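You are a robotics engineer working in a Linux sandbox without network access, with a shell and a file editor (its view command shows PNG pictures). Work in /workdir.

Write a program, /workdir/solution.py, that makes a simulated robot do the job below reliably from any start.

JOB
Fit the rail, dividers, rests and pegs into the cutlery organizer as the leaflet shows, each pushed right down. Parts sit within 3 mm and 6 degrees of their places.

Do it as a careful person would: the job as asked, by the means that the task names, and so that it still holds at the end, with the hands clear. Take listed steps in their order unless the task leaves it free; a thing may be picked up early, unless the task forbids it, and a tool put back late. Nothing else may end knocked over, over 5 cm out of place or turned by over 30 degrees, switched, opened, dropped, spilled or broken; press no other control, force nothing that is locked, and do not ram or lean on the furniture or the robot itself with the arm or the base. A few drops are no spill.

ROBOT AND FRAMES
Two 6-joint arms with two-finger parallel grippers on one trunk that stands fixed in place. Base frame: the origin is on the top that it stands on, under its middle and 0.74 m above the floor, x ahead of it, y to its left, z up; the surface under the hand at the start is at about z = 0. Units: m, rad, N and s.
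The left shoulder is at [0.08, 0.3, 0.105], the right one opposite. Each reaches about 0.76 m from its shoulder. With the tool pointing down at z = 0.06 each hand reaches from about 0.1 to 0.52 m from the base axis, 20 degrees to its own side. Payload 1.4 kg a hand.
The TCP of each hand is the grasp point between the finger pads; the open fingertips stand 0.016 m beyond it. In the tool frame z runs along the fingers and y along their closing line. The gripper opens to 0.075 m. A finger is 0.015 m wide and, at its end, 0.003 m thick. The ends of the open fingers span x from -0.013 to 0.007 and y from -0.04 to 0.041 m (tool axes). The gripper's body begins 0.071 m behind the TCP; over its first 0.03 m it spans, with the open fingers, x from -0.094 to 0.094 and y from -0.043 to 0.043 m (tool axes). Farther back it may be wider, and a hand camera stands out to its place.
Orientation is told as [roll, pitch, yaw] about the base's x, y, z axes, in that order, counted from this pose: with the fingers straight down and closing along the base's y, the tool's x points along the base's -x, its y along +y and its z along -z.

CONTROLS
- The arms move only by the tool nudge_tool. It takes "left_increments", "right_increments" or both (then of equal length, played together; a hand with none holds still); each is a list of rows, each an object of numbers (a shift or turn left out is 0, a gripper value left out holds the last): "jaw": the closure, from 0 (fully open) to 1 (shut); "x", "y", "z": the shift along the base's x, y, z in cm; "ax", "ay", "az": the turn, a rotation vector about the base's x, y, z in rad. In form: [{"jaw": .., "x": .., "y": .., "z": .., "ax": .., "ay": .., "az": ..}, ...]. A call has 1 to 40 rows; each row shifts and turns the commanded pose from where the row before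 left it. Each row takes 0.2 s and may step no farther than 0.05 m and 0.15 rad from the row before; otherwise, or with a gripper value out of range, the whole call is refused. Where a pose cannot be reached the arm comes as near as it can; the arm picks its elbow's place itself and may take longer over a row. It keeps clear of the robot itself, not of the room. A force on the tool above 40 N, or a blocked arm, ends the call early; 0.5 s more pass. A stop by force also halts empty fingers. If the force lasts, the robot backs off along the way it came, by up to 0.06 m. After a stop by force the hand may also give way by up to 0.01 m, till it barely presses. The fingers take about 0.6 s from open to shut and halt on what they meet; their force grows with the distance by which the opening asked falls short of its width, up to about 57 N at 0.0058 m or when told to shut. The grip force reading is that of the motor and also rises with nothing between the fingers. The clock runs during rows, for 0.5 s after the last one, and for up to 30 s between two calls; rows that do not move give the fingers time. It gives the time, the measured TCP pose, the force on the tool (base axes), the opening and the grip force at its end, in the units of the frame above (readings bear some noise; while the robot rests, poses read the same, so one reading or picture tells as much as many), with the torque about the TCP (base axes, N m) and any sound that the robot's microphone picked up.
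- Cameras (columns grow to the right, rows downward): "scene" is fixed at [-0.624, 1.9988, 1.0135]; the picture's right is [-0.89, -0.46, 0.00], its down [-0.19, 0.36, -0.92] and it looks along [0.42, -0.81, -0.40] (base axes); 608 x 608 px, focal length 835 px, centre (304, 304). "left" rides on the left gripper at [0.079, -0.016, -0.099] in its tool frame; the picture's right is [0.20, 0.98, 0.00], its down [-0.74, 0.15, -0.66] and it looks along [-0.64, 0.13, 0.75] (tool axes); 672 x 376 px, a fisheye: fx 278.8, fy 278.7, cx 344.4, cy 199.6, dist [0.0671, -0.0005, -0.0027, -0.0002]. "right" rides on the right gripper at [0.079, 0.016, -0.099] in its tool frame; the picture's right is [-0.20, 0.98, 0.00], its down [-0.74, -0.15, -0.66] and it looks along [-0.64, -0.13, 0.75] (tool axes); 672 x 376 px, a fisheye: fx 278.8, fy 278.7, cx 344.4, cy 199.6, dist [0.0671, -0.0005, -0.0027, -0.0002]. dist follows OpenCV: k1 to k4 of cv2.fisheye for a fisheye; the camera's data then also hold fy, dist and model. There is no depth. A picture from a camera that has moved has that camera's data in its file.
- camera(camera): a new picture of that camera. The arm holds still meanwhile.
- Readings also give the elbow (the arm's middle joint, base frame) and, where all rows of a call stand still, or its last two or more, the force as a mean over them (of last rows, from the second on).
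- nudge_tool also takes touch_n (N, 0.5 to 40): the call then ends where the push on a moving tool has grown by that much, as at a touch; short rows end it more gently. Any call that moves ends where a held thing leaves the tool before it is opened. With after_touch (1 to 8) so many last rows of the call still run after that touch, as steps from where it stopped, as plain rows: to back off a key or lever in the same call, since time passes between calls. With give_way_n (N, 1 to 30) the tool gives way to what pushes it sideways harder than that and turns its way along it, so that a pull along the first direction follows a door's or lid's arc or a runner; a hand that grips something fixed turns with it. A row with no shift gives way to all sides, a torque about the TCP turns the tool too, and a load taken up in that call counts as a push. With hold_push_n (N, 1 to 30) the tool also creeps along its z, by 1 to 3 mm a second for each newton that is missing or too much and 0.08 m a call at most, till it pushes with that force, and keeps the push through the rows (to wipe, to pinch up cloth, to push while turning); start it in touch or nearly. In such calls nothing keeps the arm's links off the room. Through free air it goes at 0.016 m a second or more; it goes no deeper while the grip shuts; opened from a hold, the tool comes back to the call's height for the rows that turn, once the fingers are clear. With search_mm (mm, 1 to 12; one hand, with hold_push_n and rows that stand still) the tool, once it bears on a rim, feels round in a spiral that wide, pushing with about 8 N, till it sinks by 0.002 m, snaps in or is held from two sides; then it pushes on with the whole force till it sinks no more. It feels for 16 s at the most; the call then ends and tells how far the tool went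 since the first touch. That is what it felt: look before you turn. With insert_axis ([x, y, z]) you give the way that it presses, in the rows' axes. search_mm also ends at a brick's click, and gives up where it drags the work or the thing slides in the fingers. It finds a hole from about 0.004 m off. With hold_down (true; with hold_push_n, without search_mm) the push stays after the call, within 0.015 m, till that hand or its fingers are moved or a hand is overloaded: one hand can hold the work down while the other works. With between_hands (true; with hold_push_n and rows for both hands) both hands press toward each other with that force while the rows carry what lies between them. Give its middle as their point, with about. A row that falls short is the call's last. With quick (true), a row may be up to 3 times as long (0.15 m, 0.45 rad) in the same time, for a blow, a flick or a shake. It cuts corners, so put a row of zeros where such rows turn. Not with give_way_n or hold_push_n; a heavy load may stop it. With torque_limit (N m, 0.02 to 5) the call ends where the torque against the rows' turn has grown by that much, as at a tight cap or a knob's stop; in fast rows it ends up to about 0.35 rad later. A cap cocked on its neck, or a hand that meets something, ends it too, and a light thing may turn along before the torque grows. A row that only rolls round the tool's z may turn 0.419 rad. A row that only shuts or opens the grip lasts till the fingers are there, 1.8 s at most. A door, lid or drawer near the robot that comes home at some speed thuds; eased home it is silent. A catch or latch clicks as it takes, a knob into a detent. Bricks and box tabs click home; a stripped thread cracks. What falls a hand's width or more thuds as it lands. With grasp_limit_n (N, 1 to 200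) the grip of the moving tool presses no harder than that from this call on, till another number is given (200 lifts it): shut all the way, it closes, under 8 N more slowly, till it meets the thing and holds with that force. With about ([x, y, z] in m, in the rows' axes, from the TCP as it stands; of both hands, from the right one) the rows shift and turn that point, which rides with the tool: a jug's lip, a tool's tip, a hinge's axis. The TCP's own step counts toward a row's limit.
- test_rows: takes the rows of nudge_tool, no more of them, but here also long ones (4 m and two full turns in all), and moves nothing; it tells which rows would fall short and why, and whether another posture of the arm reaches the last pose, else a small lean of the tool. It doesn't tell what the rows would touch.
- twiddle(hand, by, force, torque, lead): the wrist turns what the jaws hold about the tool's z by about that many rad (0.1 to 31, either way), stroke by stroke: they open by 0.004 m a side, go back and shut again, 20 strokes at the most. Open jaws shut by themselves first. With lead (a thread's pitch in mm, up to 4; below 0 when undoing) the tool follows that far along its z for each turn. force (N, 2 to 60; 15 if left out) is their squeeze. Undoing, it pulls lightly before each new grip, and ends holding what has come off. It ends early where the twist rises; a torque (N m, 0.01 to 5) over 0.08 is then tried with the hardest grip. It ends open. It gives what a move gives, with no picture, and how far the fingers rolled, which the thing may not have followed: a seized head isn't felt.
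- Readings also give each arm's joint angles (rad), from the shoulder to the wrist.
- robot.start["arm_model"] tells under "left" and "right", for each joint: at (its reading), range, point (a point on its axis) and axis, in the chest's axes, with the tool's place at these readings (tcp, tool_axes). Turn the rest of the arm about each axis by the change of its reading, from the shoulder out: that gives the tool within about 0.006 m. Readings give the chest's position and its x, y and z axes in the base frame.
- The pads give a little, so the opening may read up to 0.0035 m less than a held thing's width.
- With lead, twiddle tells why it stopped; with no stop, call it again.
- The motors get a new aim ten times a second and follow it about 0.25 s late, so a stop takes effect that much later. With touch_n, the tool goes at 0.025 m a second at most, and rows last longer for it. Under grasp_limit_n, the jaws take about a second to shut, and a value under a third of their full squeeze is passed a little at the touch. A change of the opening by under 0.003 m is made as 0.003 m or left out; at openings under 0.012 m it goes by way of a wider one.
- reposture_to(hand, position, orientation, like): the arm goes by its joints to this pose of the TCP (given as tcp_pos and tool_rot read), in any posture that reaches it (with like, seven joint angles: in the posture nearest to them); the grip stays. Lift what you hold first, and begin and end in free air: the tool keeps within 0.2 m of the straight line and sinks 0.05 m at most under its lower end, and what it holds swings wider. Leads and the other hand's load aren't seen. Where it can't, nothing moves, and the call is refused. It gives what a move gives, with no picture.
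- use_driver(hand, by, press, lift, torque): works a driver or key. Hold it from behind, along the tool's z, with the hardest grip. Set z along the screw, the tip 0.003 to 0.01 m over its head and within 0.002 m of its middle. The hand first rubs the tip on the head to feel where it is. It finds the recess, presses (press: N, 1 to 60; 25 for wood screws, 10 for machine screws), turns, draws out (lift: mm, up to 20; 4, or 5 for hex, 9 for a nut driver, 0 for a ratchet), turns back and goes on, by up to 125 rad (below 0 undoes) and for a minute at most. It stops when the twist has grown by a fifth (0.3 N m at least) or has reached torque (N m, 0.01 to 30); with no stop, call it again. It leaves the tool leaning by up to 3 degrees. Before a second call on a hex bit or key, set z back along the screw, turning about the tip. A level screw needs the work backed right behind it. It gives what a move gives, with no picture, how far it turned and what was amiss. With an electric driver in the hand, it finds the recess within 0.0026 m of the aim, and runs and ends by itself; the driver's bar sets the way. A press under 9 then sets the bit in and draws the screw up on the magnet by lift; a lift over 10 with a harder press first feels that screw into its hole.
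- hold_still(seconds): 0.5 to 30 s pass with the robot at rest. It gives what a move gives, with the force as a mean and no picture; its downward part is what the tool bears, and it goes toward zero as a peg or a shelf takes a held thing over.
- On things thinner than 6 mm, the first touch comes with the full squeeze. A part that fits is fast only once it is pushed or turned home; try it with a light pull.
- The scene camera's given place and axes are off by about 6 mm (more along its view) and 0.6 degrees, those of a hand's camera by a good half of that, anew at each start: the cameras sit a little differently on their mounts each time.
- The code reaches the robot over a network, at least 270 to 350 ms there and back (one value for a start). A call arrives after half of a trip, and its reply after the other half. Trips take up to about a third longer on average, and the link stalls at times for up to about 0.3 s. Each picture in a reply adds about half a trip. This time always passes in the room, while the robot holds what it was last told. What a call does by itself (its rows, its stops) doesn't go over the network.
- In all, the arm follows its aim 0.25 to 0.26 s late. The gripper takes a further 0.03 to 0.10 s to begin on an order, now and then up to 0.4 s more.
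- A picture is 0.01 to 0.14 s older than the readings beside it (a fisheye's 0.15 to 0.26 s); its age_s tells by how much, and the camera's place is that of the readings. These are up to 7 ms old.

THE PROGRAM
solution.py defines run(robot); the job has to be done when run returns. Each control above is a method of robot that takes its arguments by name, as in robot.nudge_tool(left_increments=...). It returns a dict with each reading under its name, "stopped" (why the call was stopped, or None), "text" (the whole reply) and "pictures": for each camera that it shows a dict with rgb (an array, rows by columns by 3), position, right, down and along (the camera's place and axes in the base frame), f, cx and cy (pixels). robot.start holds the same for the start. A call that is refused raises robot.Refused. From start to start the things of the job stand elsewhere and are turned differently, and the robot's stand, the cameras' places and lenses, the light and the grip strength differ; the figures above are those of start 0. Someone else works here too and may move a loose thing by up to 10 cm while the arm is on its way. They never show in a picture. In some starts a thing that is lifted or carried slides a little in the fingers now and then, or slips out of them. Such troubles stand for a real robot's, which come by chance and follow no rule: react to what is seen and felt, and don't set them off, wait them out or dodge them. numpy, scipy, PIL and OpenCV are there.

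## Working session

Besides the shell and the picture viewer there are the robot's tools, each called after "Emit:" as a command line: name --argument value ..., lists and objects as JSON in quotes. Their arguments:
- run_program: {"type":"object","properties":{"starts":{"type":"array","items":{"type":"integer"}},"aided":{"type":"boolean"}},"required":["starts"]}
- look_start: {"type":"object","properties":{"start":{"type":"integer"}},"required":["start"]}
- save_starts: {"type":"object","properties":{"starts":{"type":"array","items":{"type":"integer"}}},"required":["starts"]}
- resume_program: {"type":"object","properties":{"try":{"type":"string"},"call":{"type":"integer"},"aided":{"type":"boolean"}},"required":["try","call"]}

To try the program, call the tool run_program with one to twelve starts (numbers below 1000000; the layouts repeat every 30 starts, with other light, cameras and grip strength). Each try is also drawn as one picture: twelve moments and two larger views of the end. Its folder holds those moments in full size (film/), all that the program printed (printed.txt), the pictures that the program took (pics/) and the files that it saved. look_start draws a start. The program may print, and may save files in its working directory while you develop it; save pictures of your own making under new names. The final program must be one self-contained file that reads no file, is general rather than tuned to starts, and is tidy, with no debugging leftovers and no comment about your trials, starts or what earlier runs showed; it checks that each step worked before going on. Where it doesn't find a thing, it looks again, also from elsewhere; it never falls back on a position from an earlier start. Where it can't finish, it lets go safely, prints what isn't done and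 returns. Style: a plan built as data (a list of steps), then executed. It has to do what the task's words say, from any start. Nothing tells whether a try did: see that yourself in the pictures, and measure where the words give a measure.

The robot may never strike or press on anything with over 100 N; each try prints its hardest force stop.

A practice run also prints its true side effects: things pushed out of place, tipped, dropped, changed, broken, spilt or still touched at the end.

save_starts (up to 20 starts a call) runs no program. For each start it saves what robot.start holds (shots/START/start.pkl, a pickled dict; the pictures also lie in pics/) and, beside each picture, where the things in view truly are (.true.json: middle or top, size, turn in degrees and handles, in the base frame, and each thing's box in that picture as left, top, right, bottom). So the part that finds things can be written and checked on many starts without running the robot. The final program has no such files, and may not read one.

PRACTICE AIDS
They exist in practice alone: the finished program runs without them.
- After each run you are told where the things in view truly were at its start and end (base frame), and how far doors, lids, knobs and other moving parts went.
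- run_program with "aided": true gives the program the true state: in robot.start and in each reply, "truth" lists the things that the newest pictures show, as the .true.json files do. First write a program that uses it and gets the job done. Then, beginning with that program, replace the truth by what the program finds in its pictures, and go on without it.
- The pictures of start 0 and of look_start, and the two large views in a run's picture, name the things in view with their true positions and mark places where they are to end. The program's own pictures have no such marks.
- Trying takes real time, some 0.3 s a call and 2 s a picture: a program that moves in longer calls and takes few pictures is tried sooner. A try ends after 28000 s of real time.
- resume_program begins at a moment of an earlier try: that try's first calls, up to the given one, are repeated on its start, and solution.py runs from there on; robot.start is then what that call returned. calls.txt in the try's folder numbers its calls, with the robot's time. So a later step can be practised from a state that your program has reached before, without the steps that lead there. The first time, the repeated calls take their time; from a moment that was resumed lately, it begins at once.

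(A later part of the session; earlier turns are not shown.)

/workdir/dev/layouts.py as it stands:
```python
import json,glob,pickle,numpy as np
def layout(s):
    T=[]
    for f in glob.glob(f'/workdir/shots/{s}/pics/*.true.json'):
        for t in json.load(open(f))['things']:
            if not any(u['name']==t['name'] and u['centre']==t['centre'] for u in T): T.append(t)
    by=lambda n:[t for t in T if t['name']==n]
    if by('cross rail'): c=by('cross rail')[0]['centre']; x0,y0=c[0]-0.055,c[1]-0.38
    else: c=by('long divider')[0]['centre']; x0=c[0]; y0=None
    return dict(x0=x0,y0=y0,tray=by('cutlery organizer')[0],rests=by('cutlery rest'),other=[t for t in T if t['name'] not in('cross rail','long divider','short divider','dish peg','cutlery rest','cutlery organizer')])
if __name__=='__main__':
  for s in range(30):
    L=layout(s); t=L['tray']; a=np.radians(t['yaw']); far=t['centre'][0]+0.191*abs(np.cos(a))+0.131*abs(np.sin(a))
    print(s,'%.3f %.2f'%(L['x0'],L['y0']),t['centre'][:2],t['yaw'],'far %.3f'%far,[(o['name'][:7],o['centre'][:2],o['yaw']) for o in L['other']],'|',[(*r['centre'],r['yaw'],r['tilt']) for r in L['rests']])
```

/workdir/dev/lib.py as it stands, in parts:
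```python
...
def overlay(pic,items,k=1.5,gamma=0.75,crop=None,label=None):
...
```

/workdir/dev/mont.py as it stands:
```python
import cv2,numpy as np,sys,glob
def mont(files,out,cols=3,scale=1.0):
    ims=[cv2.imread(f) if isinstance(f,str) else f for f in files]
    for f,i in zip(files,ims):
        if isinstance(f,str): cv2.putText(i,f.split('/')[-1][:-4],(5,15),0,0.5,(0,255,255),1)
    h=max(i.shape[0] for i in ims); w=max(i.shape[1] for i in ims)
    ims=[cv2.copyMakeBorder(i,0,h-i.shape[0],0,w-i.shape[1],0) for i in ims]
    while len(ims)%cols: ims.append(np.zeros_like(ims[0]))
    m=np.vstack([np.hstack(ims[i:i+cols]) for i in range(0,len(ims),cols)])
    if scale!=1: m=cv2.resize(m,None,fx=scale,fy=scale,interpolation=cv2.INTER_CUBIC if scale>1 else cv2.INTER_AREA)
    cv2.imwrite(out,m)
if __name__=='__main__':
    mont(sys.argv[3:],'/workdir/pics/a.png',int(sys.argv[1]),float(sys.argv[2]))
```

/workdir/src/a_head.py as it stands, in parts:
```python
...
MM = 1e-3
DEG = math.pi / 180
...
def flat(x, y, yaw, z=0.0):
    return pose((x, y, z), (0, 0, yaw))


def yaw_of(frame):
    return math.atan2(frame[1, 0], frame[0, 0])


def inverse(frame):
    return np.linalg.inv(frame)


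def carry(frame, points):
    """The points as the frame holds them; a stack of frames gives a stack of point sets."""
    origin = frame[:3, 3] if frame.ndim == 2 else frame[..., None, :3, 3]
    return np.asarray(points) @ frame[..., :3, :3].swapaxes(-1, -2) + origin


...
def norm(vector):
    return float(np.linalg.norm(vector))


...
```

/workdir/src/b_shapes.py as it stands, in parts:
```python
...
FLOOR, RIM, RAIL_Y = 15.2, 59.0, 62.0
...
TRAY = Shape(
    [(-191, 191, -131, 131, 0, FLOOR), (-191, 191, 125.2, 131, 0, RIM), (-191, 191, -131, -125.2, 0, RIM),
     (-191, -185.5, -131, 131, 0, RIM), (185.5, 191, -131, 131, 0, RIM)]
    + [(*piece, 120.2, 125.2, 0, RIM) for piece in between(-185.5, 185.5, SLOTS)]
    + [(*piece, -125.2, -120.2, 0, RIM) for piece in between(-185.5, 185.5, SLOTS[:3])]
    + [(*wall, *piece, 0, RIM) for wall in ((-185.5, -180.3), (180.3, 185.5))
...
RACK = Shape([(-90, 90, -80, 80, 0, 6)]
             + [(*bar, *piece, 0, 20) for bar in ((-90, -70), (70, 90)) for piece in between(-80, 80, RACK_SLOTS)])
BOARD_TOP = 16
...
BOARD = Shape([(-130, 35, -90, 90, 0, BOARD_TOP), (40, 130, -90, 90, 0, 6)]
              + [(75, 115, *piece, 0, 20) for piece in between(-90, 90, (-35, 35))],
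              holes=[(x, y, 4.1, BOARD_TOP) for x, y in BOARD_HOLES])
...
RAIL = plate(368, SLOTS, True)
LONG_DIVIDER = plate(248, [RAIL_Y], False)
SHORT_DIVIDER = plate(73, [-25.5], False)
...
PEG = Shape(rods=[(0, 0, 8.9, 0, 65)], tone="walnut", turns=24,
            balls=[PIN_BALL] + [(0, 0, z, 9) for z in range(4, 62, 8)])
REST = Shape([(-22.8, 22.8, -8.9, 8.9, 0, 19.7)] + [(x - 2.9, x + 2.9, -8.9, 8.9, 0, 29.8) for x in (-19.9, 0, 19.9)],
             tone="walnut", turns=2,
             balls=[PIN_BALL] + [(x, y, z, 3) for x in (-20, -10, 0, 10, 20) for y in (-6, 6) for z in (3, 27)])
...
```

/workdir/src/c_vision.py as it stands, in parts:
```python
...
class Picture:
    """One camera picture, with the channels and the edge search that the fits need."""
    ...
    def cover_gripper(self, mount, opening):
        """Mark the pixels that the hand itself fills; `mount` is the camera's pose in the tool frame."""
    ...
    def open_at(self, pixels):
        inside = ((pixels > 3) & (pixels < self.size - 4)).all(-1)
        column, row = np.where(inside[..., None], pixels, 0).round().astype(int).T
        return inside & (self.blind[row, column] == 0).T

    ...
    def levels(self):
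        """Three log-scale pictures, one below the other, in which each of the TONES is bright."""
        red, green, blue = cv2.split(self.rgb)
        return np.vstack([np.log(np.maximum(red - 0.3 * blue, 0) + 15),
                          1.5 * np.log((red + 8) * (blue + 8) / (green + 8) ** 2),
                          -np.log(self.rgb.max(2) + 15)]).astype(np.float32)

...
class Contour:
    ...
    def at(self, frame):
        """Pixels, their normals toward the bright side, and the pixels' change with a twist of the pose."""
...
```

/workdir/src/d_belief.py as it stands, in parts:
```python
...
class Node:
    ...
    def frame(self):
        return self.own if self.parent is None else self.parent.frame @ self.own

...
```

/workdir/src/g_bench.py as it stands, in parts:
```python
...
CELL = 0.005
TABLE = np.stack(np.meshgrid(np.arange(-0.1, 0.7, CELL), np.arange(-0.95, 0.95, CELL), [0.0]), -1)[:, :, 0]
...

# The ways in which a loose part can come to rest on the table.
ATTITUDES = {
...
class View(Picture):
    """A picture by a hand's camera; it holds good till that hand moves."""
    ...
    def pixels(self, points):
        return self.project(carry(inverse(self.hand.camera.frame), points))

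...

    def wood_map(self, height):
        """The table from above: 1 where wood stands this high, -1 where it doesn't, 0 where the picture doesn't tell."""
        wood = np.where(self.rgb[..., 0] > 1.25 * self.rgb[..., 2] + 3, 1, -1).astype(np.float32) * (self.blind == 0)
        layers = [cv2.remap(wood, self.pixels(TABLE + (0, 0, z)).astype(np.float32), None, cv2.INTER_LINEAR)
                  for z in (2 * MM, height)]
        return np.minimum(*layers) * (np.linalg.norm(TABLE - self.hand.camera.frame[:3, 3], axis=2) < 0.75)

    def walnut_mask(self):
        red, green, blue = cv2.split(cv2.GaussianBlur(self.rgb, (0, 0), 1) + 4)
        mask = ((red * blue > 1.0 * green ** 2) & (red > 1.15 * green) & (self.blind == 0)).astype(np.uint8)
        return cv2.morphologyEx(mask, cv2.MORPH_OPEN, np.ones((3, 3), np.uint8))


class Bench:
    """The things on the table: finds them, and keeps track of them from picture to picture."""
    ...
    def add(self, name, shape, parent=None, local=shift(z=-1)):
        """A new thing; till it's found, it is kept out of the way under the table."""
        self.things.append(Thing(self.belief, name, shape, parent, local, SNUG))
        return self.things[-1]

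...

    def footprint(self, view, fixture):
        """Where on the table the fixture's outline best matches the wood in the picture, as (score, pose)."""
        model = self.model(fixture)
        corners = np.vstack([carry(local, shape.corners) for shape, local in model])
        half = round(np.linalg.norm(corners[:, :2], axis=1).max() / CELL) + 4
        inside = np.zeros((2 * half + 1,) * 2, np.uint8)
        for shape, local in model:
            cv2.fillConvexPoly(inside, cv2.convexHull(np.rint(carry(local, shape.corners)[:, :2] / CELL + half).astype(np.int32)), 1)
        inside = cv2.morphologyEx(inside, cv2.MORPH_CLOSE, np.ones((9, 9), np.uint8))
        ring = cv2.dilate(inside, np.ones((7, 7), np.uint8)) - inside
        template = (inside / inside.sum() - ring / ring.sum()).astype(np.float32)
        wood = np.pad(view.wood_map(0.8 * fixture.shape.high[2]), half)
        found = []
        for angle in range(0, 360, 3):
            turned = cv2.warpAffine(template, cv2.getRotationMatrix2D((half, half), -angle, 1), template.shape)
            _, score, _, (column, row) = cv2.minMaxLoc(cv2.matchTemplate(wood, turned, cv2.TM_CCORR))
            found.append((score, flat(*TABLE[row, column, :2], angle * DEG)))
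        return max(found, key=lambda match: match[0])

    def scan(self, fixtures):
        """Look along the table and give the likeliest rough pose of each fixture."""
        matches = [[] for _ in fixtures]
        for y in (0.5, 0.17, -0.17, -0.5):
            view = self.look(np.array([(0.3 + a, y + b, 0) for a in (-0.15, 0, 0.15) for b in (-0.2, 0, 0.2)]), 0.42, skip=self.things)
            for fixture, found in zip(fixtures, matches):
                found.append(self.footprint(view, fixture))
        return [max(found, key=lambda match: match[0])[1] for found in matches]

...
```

Emit:
run_program --starts '[1,12]' --aided true

```text
start 1: the program ran to its end; ended at 223 s after 64 calls; force stops 0; side effects: none; picture: runs/010_start1/film.png
truly, at the start (base frame, m): cutlery organizer middle [0.33, 0.299, 0.03], turned 91.0 degrees; cross rail middle [0.36, 0.68, 0.028], turned 0.0 degrees; long divider middle [0.305, 0.64, 0.028], turned 0.0 degrees; long divider middle [0.305, 0.6, 0.028], turned 0.0 degrees; long divider middle [0.305, 0.56, 0.028], turned 0.0 degrees; short divider middle [0.393, 0.015, 0.028], turned 0.0 degrees; short divider middle [0.393, -0.055, 0.028], turned 0.0 degrees; dish peg middle [0.26, 0.035, 0.043], turned -90.0 degrees; dish peg middle [0.26, -0.02, 0.043], turned -90.0 degrees; dish peg middle [0.26, -0.075, 0.043], turned -90.0 degrees; dish peg middle [0.315, 0.035, 0.043], turned -90.0 degrees; dish peg middle [0.315, -0.02, 0.043], turned -90.0 degrees; dish peg middle [0.315, -0.075, 0.043], turned -90.0 degrees; cutlery rest middle [0.14, 0.182, 0.02], turned 13.0 degrees; cutlery rest middle [0.112, 0.054, 0.02], turned -101.0 degrees; cutlery rest middle [0.049, -0.12, 0.02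], turned 75.0 degrees
truly, at the end (base frame, m): cutlery organizer middle [0.33, 0.299, 0.03], turned 91.0 degrees; cross rail middle [0.36, 0.68, 0.028], turned 0.0 degrees; long divider middle [0.305, 0.64, 0.028], turned 0.0 degrees; long divider middle [0.305, 0.6, 0.028], turned 0.0 degrees; long divider middle [0.305, 0.56, 0.028], turned 0.0 degrees; short divider middle [0.393, -0.055, 0.028], turned 0.0 degrees; dish peg middle [0.26, 0.035, 0.043], turned -90.0 degrees; dish peg middle [0.315, -0.075, 0.043], turned -90.0 degrees; cutlery rest middle [0.14, 0.182, 0.02], turned 13.0 degrees; cutlery rest middle [0.112, 0.054, 0.02], turned -101.0 degrees; cutlery rest middle [0.049, -0.12, 0.02], turned 75.0 degrees
2]    fit organizer 0.34 n899 c9 [-11.7   9.2  -6.2  -0.    1.1   5.1]  REJECT
[30 t95 p13]    footprint organizer 1.20 [335. 130.] 90
[30 t95 p13]    fit organizer 0.34 n900 c6 [-16.2   4.2  -4.4   0.1   0.8   2.1]  REJECT
[32 t100 p14]    footprint organizer 1.33 [330. 320.] 90
[36 t117 p15]    footprint organizer 1.25 [340. 280.] 90
[41 t139 p16]    footprint organizer 0.97 [320.  50.] -96
[45 t157 p17]    footprint organizer 0.50 [300.  95.] -81
[47 t165 p18]    footprint organizer 1.24 [325. 290.] 90
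[47 t165 p18]    fit organizer 0.82 n900 c5 [ 2.2  3.1 -1.3  2.9  0.3  1.1]  
[47 t165 p18] find_fixture rack [300. 635.]
[50 t179 p19]    footprint rack 1.16 [325. 635.] -168
[50 t179 p19]    fit rack 0.85 n899 c29 [-19.9  -0.5   7.5   2.   -1.  -11.2]  
[50 t179 p19] find_fixture board [310. -15.]
[53 t191 p20]    footprint board 1.80 [310. -20.] 0
[53 t191 p20]    fit board 0.67 n900 c2 [-0.8 -2.4  0.6 -0.4  0.4 -0.5]  
[53 t191 p20] find_part rest [189.6 -19.8   0. ]
[56 t202 p21]    fit board 0.72 n900 c3 [-11.8  -7.6   5.3  -1.5   0.3   0.4]  
[56 t202 p21] examine [108.5  51.5  20. ]
[58 t206 p22]    fit rest 0.71 n203 c2 [-0.7 -0.4  0.1 -0.2  0.2  8.5]  
[58 t206 p22] find_part rest [181.4 -20.9   0.1]
[58 t206 p22] examine [134.7 182.   20. ]
[60 t213 p23]    fit rest 0.74 n193 c2 [-1.6 -0.3 -0.9 -0.   0.3  1.9]  
[60 t213 p23] find_part rest [181.8 -21.1   0. ]
[62 t218 p24]    fit board 0.72 n900 c2 [ 2.  -0.5  0.9 -0.2  0.1  0.2]  
[62 t218 p24] examine [  44.6 -123.4   20. ]
[64 t222 p25]    fit rest 0.77 n263 c3 [ 0.9 -0.6  0.9 -0.   0.6  3.3]  
END organizer [325.8 295.4  29.5] yaw 92.3 tilt 0.0
END rack [303.3 625.2  10. ] yaw 0.4 tilt 0.0
END board [301.7 -19.9  10. ] yaw 0.6 tilt 0.0
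END rail [357.9 685.6  28. ] yaw 0.4 tilt 0.0
END long divider [303.8 565.2  28. ] yaw 0.4 tilt 0.0
END long divider [303.5 605.2  28. ] yaw 0.4 tilt 0.0
END long divider [303.2 645.2  28. ] yaw 0.4 tilt 0.0
END short divider [390.1 -53.9  28. ] yaw 0.6 tilt 0.0
END short divider [389.4  16.1  28. ] yaw 0.6 tilt 0.0
END peg [257.4 -75.4  48.5] yaw 0.6 tilt 0.0
END peg [256.8 -20.4  48.5] yaw 0.6 tilt 0.0
END peg [256.2  34.6  48.6] yaw 0.6 tilt 0.0
END peg [312.4 -74.8  48.5] yaw 0.6 tilt 0.0
END peg [311.8 -19.8  48.5] yaw 0.6 tilt 0.0
END peg [311.1  35.2  48.5] yaw 0.6 tilt 0.0
END rest [109.3  53.6  24.9] yaw 80.4 tilt 0.0
END rest [134.  183.6  24.9] yaw 13.8 tilt 0.0
END rest [  43.4 -120.1   24.9] yaw 75.3 tilt 0.1
cpu 11 pictures 26 calls 64 t 221.9

start 12: the program ran to its end; ended at 82 s after 29 calls; force stops 0; side effects: none; picture: runs/010_start12/film.png
truly, at the start (base frame, m): cutlery organizer middle [0.316, 0.219, 0.03], turned -85.0 degrees; cross rail middle [0.36, 0.58, 0.028], turned 0.0 degrees; long divider middle [0.305, 0.54, 0.028], turned 0.0 degrees; long divider middle [0.305, 0.5, 0.028], turned 0.0 degrees; long divider middle [0.305, 0.46, 0.028], turned 0.0 degrees; short divider middle [0.393, -0.085, 0.028], turned 0.0 degrees; short divider middle [0.393, -0.155, 0.028], turned 0.0 degrees; dish peg middle [0.26, -0.065, 0.043], turned -90.0 degrees; dish peg middle [0.26, -0.12, 0.043], turned -90.0 degrees; dish peg middle [0.26, -0.175, 0.043], turned -90.0 degrees; dish peg middle [0.315, -0.065, 0.043], turned -90.0 degrees; dish peg middle [0.315, -0.12, 0.043], turned -90.0 degrees; dish peg middle [0.315, -0.175, 0.043], turned -90.0 degrees; cutlery rest middle [0.196, -0.004, 0.009], turned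 -20.0 degrees; cutlery rest middle [0.163, -0.103, 0.02], turned 83.0 degrees; cutlery rest middle [0.277, -0.266, 0.02], turned 160.0 degrees
truly, at the end (base frame, m): cutlery organizer middle [0.316, 0.219, 0.03], turned -85.0 degrees; cross rail middle [0.36, 0.58, 0.028], turned 0.0 degrees; long divider middle [0.305, 0.54, 0.028], turned 0.0 degrees; long divider middle [0.305, 0.5, 0.028], turned 0.0 degrees; long divider middle [0.305, 0.46, 0.028], turned 0.0 degrees; short divider middle [0.393, -0.085, 0.028], turned 0.0 degrees; short divider middle [0.393, -0.155, 0.028], turned 0.0 degrees; dish peg middle [0.26, -0.065, 0.043], turned -90.0 degrees; dish peg middle [0.26, -0.12, 0.043], turned -90.0 degrees; dish peg middle [0.26, -0.175, 0.043], turned -90.0 degrees; dish peg middle [0.315, -0.065, 0.043], turned -90.0 degrees; dish peg middle [0.315, -0.12, 0.043], turned -90.0 degrees; dish peg middle [0.315, -0.175, 0.043], turned -90.0 degrees; cutlery rest middle [0.196, -0.004, 0.009], turned -20.0 degrees; cutlery rest middle [0.163, -0.103, 0.02], turned 83.0 degrees; cutlery rest middle [0.277, -0.266, 0.02], turned 160.0 degrees
3]    footprint rack 0.89 [405. 160.] -90
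[7 t28 p3]    footprint board 0.91 [395. 160.] -84
[9 t32 p4]    footprint organizer 0.92 [310. -10.] 81
[9 t32 p4]    footprint rack 1.14 [ 305. -105.] 180
[9 t32 p4]    footprint board 1.57 [ 310. -115.] 0
[11 t37 p5]    footprint organizer 0.53 [345. -85.] 0
[11 t37 p5]    footprint rack 1.10 [ 280. -140.] 177
[11 t37 p5]    footprint board 0.98 [ 290. -125.] 3
[11 t37 p5] find_fixture organizer [315. 400.]
[14 t48 p6]    footprint organizer 1.04 [325. 215.] 93
[14 t48 p6]    fit organizer 0.90 n900 c2 [ 7.4 -1.8  2.9  0.1 -1.3  0.9]  
[14 t48 p6] find_fixture rack [320. 510.]
[16 t52 p7]    footprint rack 1.25 [315. 525.] 0
[16 t52 p7]    fit rack 0.83 n899 c2 [-2.6 -5.3  2.6  0.3 -0.1 -0.3]  
[16 t52 p7] find_fixture board [ 310. -115.]
[19 t63 p8]    footprint board 1.51 [ 305. -115.] 0
[19 t63 p8]    fit board 0.70 n900 c0 [ 1.  -1.8 -0.3  0.4 -0.1  0.5]  
[19 t63 p8] find_part rest [ 184.9 -119.8   -0. ]
[21 t66 p9]    fit board 0.71 n900 c1 [-1.1  0.8  0.6 -0.   0.   0.2]  
[21 t66 p9] examine [ 159.1 -102.6   20. ]
[23 t70 p10]    fit rest 0.73 n173 c1 [ 2.1  0.9  1.7  0.1  0.1 -1.1]  
[23 t70 p10] find_part rest [ 184.2 -118.4   -0. ]
[23 t70 p10] examine [194.6  -5.1  20. ]
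[25 t74 p11]    fit rest 0.79 n182 c4 [-1.3  2.5  4.  -0.1  4.7  0.2]  
[25 t74 p11] find_part rest [ 186.4 -117.8    0. ]
[27 t78 p12]    fit board 0.73 n899 c2 [ 0.9 -0.7  0.1  0.1 -0.  -0.4]  
[27 t78 p12] examine [ 281.1 -265.7   20. ]
[29 t82 p13]    fit rest 0.81 n207 c4 [ 1.1 -0.3 -0.5  1.   0.2 -7.8]  
END organizer [324.7 218.9  29.5] yaw -86.2 tilt 0.0
END rack [312.4 521.6  10. ] yaw -0.5 tilt 0.0
END board [ 305.3 -117.2   10. ] yaw 0.5 tilt 0.0
END rail [367.9 581.1  28. ] yaw -0.5 tilt 0.0
END long divider [312.  461.6  28. ] yaw -0.5 tilt 0.0
END long divider [312.3 501.6  28. ] yaw -0.5 tilt 0.0
END long divider [312.6 541.6  28. ] yaw -0.5 tilt 0.0
END short divider [ 393.6 -151.4   28. ] yaw 0.5 tilt 0.0
END short divider [393.  -81.4  28. ] yaw 0.5 tilt 0.0
END peg [ 260.8 -172.6   48.5] yaw 0.5 tilt 0.0
END peg [ 260.3 -117.6   48.5] yaw 0.5 tilt 0.0
END peg [259.9 -62.6  48.5] yaw 0.5 tilt 0.0
END peg [ 315.8 -172.1   48.5] yaw 0.5 tilt 0.0
END peg [ 315.3 -117.1   48.5] yaw 0.5 tilt 0.0
END peg [314.9 -62.1  48.5] yaw 0.5 tilt 0.0
END rest [ 160.5 -102.2   24.9] yaw 83.0 tilt 0.0
END rest [193.7   0.9   8.9] yaw 161.0 tilt 90.0
END rest [ 276.7 -264.6   24.9] yaw 160.5 tilt 0.0
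cpu 7 pictures 14 calls 29 t 81.8
```

```bash
cd /workdir && cat > dev/show.py <<'E'
from lib import *
SH={'organizer':TRAY,'rack':RACK,'board':BOARD,'rail':RAIL,'long divider':LONG_DIVIDER,'short divider':SHORT_DIVIDER,'peg':PEG,'rest':REST}
def load(run): return pickle.load(open(sorted(glob.glob(f'/workdir/runs/{run}*/log.pkl'))[0],'rb'))
def pic(e):
    d=dict(e['data'],rgb=cv2.imdecode(e['jpg'],1)); p=Picture(d); p.cover_gripper(e['mount'],e['opening']); return p
class N: pass
def view(e,cam=None):
    h=N(); h.camera=N(); h.camera.own=e['mount']; h.camera.frame=e['cam'] if cam is None else cam; h.opening=e['opening']
    return View(h,dict(e['data'],rgb=cv2.imdecode(e['jpg'],1)))
def draw(L,i,k=1.3,crop=None,lines=True):
    e=L[i]; p=pic(e); C=inverse(e['cam'])
    al=[(SH[n],C@f) for n,f in e['things'] if f[2,3]>-0.5]
    return overlay(p,[(s,f,(0,255,0) if j<3 else(0,0,255),C[:3,2],al[:j]+al[j+1:]) for j,(s,f) in enumerate(al)] if lines else [],k=k,crop=crop,label=str(i))
if __name__=='__main__':
    L=load(sys.argv[1]); print(len(L))
    k=float(sys.argv[2]); crop=eval(os.environ.get('CROP','None'))
    mont([draw(L,int(i.rstrip('r')),k,crop,not i.endswith('r')) for i in sys.argv[3:]],'/workdir/pics/a.png',int(os.environ.get('COLS',2)))
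E
head -40 runs/010_start1/printed.txt; cd dev; python3 - <<'E'
from show import *
L=load('010_start1/../010_start1'); ims=[]
for i in (2,3,6,7,18,19):
    v=view(L[i]); a=draw(L,i,0.55,None,False); w=v.wood_map(0.047); w=((w.T[::-1,::-1]+1)*127).astype(np.uint8)
    ims.append(np.vstack([a,cv2.cvtColor(cv2.resize(w,(a.shape[1],155)),cv2.COLOR_GRAY2BGR)]))
mont(ims,'/workdir/pics/a.png',3)
E
```

```text
[4 t15 p2]    footprint organizer 1.07 [325. 315.] 93
[4 t15 p2]    footprint rack 1.27 [300. 635.] 3
[4 t15 p2]    footprint board 1.27 [305. 635.] -174
[6 t20 p3]    footprint organizer 0.90 [330. 115.] -96
[6 t20 p3]    footprint rack 1.23 [310.  -5.] 0
[6 t20 p3]    footprint board 1.32 [310. -15.] 0
[8 t25 p4]    footprint organizer 0.78 [310.  65.] 90
[8 t25 p4]    footprint rack 1.03 [305. -45.] -174
[8 t25 p4]    footprint board 1.15 [305. -35.] 0
[11 t39 p5]    footprint organizer 0.38 [  10. -575.] -45
[11 t39 p5]    footprint rack 0.51 [  10. -510.] -30
[11 t39 p5]    footprint board 0.41 [  15. -510.] -21
[11 t39 p5] find_fixture organizer [325. 315.]
[14 t51 p6]    footprint organizer 1.18 [330. 140.] -93
[14 t51 p6]    fit organizer 0.28 n900 c6 [-10.    0.9  -7.8   0.6   0.4   4.4]  REJECT
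[16 t54 p7]    footprint organizer 1.16 [335. 120.] -96
[16 t54 p7]    fit organizer 0.29 n900 c15 [-23.8  -2.3  -4.   -0.7  -0.4   7.4]  REJECT
[18 t59 p8]    footprint organizer 1.30 [330. 310.] 90
[20 t64 p9]    footprint organizer 0.94 [390. 230.] 0
[22 t68 p10]    footprint organizer 0.85 [310.  85.] 87
[25 t79 p11]    footprint organizer 0.31 [ 640. -250.] 123
[28 t92 p12]    footprint organizer 1.10 [325. 135.] 87
[28 t92 p12]    fit organizer 0.34 n899 c9 [-11.7   9.2  -6.2  -0.    1.1   5.1]  REJECT
[30 t95 p13]    footprint organizer 1.20 [335. 130.] 90
[30 t95 p13]    fit organizer 0.34 n900 c6 [-16.2   4.2  -4.4   0.1   0.8   2.1]  REJECT
[32 t100 p14]    footprint organizer 1.33 [330. 320.] 90
[36 t117 p15]    footprint organizer 1.25 [340. 280.] 90
[41 t139 p16]    footprint organizer 0.97 [320.  50.] -96
[45 t157 p17]    footprint organizer 0.50 [300.  95.] -81
[47 t165 p18]    footprint organizer 1.24 [325. 290.] 90
[47 t165 p18]    fit organizer 0.82 n900 c5 [ 2.2  3.1 -1.3  2.9  0.3  1.1]  
[47 t165 p18] find_fixture rack [300. 635.]
[50 t179 p19]    footprint rack 1.16 [325. 635.] -168
[50 t179 p19]    fit rack 0.85 n899 c29 [-19.9  -0.5   7.5   2.   -1.  -11.2]  
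[50 t179 p19] find_fixture board [310. -15.]
[53 t191 p20]    footprint board 1.80 [310. -20.] 0
[53 t191 p20]    fit board 0.67 n900 c2 [-0.8 -2.4  0.6 -0.4  0.4 -0.5]  
[53 t191 p20] find_part rest [189.6 -19.8   0. ]
[56 t202 p21]    fit board 0.72 n900 c3 [-11.8  -7.6   5.3  -1.5   0.3   0.4]  
[56 t202 p21] examine [108.5  51.5  20. ]
```

View /workdir/pics/a.png

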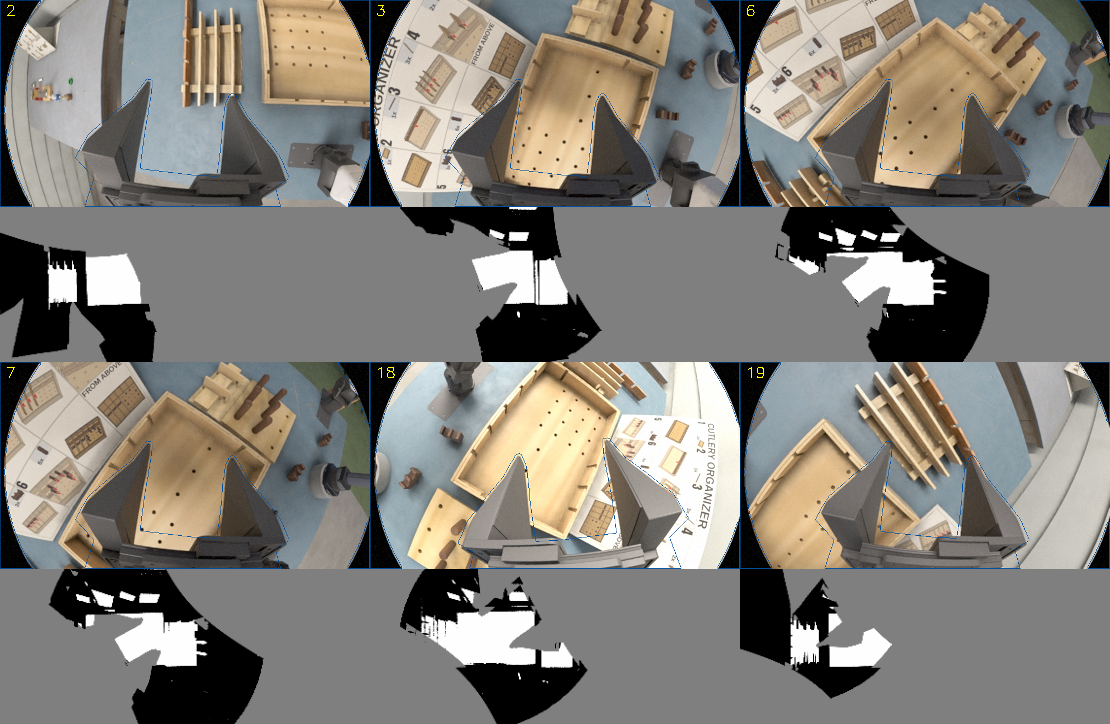

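```bash
cd /workdir && python3 - <<'E'
p='src/g_bench.py'; s=open(p).read()
a=s.index('    def wood_map'); b=s.index('    def walnut_mask')
s=s[:a]+'''    def table_map(self, height):
        """The table from above, in three channels: whether wood stands this high, and the doubled angle of edges there."""
        wood = np.where(self.rgb[..., 0] > 1.25 * self.rgb[..., 2] + 3, 1, -1).astype(np.float32) * (self.blind == 0)
        low, high = (self.pixels(TABLE + (0, 0, z)).astype(np.float32) for z in (2 * MM, height))
        stands = np.minimum(*(cv2.remap(wood, pixels, None, cv2.INTER_LINEAR) for pixels in (low, high)))
        fine = cv2.resize(high, None, fx=4, fy=4)
        shade = cv2.GaussianBlur(cv2.remap(self.levels[:self.size[1]], fine, None, cv2.INTER_LINEAR), (0, 0), 1)
        slope = (cv2.Sobel(shade, -1, 1, 0) + 1j * cv2.Sobel(shade, -1, 0, 1)) * cv2.remap(abs(wood), fine, None, cv2.INTER_NEAREST)
        edges = slope ** 2 / (abs(slope) ** 2 + 0.25 ** 2)
        channels = [cv2.GaussianBlur(cv2.resize(part, stands.shape[::-1], interpolation=cv2.INTER_AREA), (0, 0), 0.8)
                    for part in (edges.real, edges.imag)]
        return cv2.merge([stands, *channels]) * (np.linalg.norm(TABLE - self.hand.camera.frame[:3, 3], axis=2) < 0.75)[..., None]

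'''+s[b:]
a=s.index('    def footprint'); b=s.index('    def scan(')
s=s[:a]+'''    def footprint(self, view, fixture):
        """Where on the table the fixture's outline and top edges best match the picture, as (score, pose)."""
        model = self.model(fixture)
        corners = [carry(local, shape.corners)[:, :2] / CELL for shape, local in model]
        half = round(np.linalg.norm(np.vstack(corners), axis=1).max()) + 4
        inside = np.zeros((2 * half + 1,) * 2, np.uint8)
        for outline in corners:
            cv2.fillConvexPoly(inside, cv2.convexHull(np.rint(outline + half).astype(np.int32)), 1)
        ring = cv2.dilate(inside, np.ones((7, 7), np.uint8)) - inside
        places = np.vstack([carry(local, shape.edges[:, :3]) for shape, local in model])
        ways = np.vstack([shape.edges[:, 3:6] @ local[:3, :3].T for shape, local in model])
        top = abs(places[:, 2] - TOPS[fixture.shape]) < 0.7 * MM
        edges = np.zeros(inside.shape, complex)
        np.add.at(edges, tuple(np.rint(places[top, 1::-1] / CELL + half).astype(int).T), -(ways[top, 0] + 1j * ways[top, 1]) ** 2)
        area, edges = inside / inside.sum() - ring / ring.sum(), EDGE_WEIGHT * edges / top.sum()
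        table = np.pad(view.table_map(TOPS[fixture.shape]), ((half, half), (half, half), (0, 0)))
        found = []
        for angle in range(0, 360, 3):
            turned = edges * np.exp(2j * angle * DEG)
            template = cv2.warpAffine(np.dstack([area, turned.real, turned.imag]).astype(np.float32),
                                      cv2.getRotationMatrix2D((half, half), -angle, 1), inside.shape)
            _, score, _, (column, row) = cv2.minMaxLoc(cv2.matchTemplate(table, template, cv2.TM_CCORR))
            found.append((score, flat(*TABLE[row, column, :2], angle * DEG)))
        return max(found, key=lambda match: match[0])

'''+s[b:]
s=s.replace('''# The ways in which a loose part''','''TOPS = {TRAY: RIM * MM, RACK: 50 * MM, BOARD: BOARD_TOP * MM}
EDGE_WEIGHT = 4

# The ways in which a loose part''')
open(p,'w').write(s)
E
cd dev; cat > f1.py <<'E'
from show import *
import show
from layouts import layout
class R: pass
def bench(s):
    r=R(); r.start=pickle.load(open(f'/workdir/shots/{s}/start.pkl','rb')); return Bench(r)
for run,s,idx in (('010_start1/',1,range(2,22)),('010_start12',12,range(2,10))):
    L=load(run); b=bench(s); T=layout(s)
    tr={b.tray:(*T['tray']['centre'][:2],T['tray']['yaw']),b.rack:(T['x0'],T['y0']+.32,0),b.board:(T['x0'],T['y0']-.32,0)}
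    for i in idx:
        v=view(L[i]); o=''
        for f,(x,y,a) in tr.items():
            vis=v.open_at(v.pixels(carry(flat(x,y,a*DEG),np.random.default_rng(0).uniform(f.shape.low,f.shape.high,(200,3))))).mean()
            t=time.time(); sc,fr=b.footprint(v,f); t=time.time()-t; d=np.hypot(fr[0,3]-x,fr[1,3]-y)*1000; da=(yaw_of(fr)/DEG-a+90)%180-90
            o+='  %s vis%.1f %.2f %s'%(f.name[:4],vis,sc,'ok %2.0f %+3.0f'%(d,da) if d<40 else '---------')
        print(s,i,o,'%.1f'%t)
E
python3 f1.py
```

```text
Traceback (most recent call last):
  File "/workdir/dev/f1.py", line 8, in <module>
    L=load(run); b=bench(s); T=layout(s)
  File "/workdir/dev/show.py", line 3, in load
    def load(run): return pickle.load(open(sorted(glob.glob(f'/workdir/runs/{run}*/log.pkl'))[0],'rb'))
                                           ~~~~~~~~~~~~~~~~~~~~~~~~~~~~~~~~~~~~~~~~~~~~~~~~~~^^^
IndexError: list index out of range
```

```bash
cd /workdir/dev; python3 - <<'E'
s=open('show.py').read()
s=s.replace("def load(run): return pickle.load(open(sorted(glob.glob(f'/workdir/runs/{run}*/log.pkl'))[0],'rb'))","def rundir(run): return '/workdir/runs/%s_start%s'%tuple(run.split('_'))\ndef load(run,f='log'): return pickle.load(open(rundir(run)+f'/{f}.pkl','rb'))")
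open('show.py','w').write(s)
s=open('f1.py').read().replace("010_start1/","010_1").replace("010_start12","010_12"); open('f1.py','w').write(s)
E
python3 f1.py
```

```text
1 2   orga vis0.7 1.83 ok 17  +2  rack vis1.0 3.15 ok 14  +0  boar vis0.0 2.01 --------- 1.0
1 3   orga vis0.6 1.44 ok  9  +2  rack vis0.0 1.11 ---------  boar vis0.8 2.75 ok 11  +0 1.0
1 4   orga vis0.0 1.23 ---------  rack vis0.0 1.05 ---------  boar vis0.6 2.36 ok 15  +0 1.0
1 5   orga vis0.0 0.68 ---------  rack vis0.0 0.75 ---------  boar vis0.0 0.87 --------- 1.0
1 6   orga vis0.6 1.72 ---------  rack vis0.2 1.46 ---------  boar vis1.0 2.19 ok 16  +0 1.0
1 7   orga vis0.4 1.70 ---------  rack vis0.0 1.32 ---------  boar vis1.0 2.86 ok 11  +0 1.0
1 8   orga vis0.9 2.74 ok  8  +2  rack vis1.0 2.64 ok 11  +0  boar vis0.4 2.09 --------- 1.0
1 9   orga vis0.5 1.86 ok  6  +2  rack vis0.0 1.09 ---------  boar vis1.0 2.62 ok 10  +0 1.0
1 10   orga vis0.1 1.24 ---------  rack vis0.0 1.10 ---------  boar vis0.8 2.73 ok  5  +0 1.0
1 11   orga vis0.0 0.58 ---------  rack vis0.0 0.57 ---------  boar vis0.1 1.02 ok 25  +0 1.0
1 12   orga vis0.7 1.97 ok  6  +2  rack vis0.9 2.53 ok 27  +0  boar vis1.0 2.61 ok 16  +0 1.0
1 13   orga vis0.7 2.19 ok  5  +2  rack vis0.0 1.11 ---------  boar vis0.9 2.82 ok 14  +0 1.0
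1 14   orga vis0.9 2.33 ok 17  +2  rack vis1.0 3.07 ok 20  +3  boar vis0.0 1.79 --------- 1.0
1 15   orga vis0.7 2.09 ok 29  -1  rack vis0.1 1.33 ---------  boar vis0.9 3.01 ok 15  +0 1.0
1 16   orga vis0.3 1.31 ok 20  +2  rack vis0.0 1.18 ---------  boar vis0.9 2.43 ok 11  +0 1.0
1 17   orga vis0.0 1.00 ---------  rack vis0.0 0.96 ---------  boar vis0.9 2.22 ok 35  +0 1.0
1 18   orga vis0.9 2.54 ok 11  -1  rack vis0.5 1.41 ---------  boar vis0.4 1.79 ok  7  +0 1.0
1 19   orga vis0.5 1.41 ok  5  -1  rack vis1.0 3.09 ok  0  +0  boar vis0.0 1.64 --------- 1.0
1 20   orga vis0.1 1.25 ---------  rack vis0.0 1.33 ---------  boar vis1.0 3.48 ok  5  +0 1.0
1 21   orga vis0.5 1.61 ok 20  -1  rack vis1.0 1.74 ---------  boar vis0.7 2.67 ok  5  +0 1.0
12 2   orga vis0.4 1.41 ---------  rack vis1.0 3.10 ok 14  +0  boar vis0.0 2.38 --------- 1.1
12 3   orga vis0.9 2.29 ok 12  -2  rack vis0.6 1.71 ---------  boar vis0.1 1.65 --------- 1.0
12 4   orga vis0.3 1.35 ---------  rack vis0.0 1.18 ---------  boar vis0.9 2.99 ok  7  +0 1.0
12 5   orga vis0.0 0.94 ---------  rack vis0.0 1.01 ---------  boar vis0.5 2.02 ok  5  +0 1.0
12 6   orga vis1.0 2.90 ok 10  -2  rack vis0.5 2.12 ok 11  +0  boar vis1.0 2.85 ok  7  +0 1.0
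12 7   orga vis0.5 1.57 ---------  rack vis0.9 3.14 ok 10  +0  boar vis0.0 1.99 --------- 1.0
12 8   orga vis0.2 1.11 ---------  rack vis0.0 1.17 ---------  boar vis0.9 2.91 ok  0  +0 1.0
12 9   orga vis0.2 1.05 ---------  rack vis0.0 1.42 ---------  boar vis0.8 2.57 ok  5  +0 1.0
```

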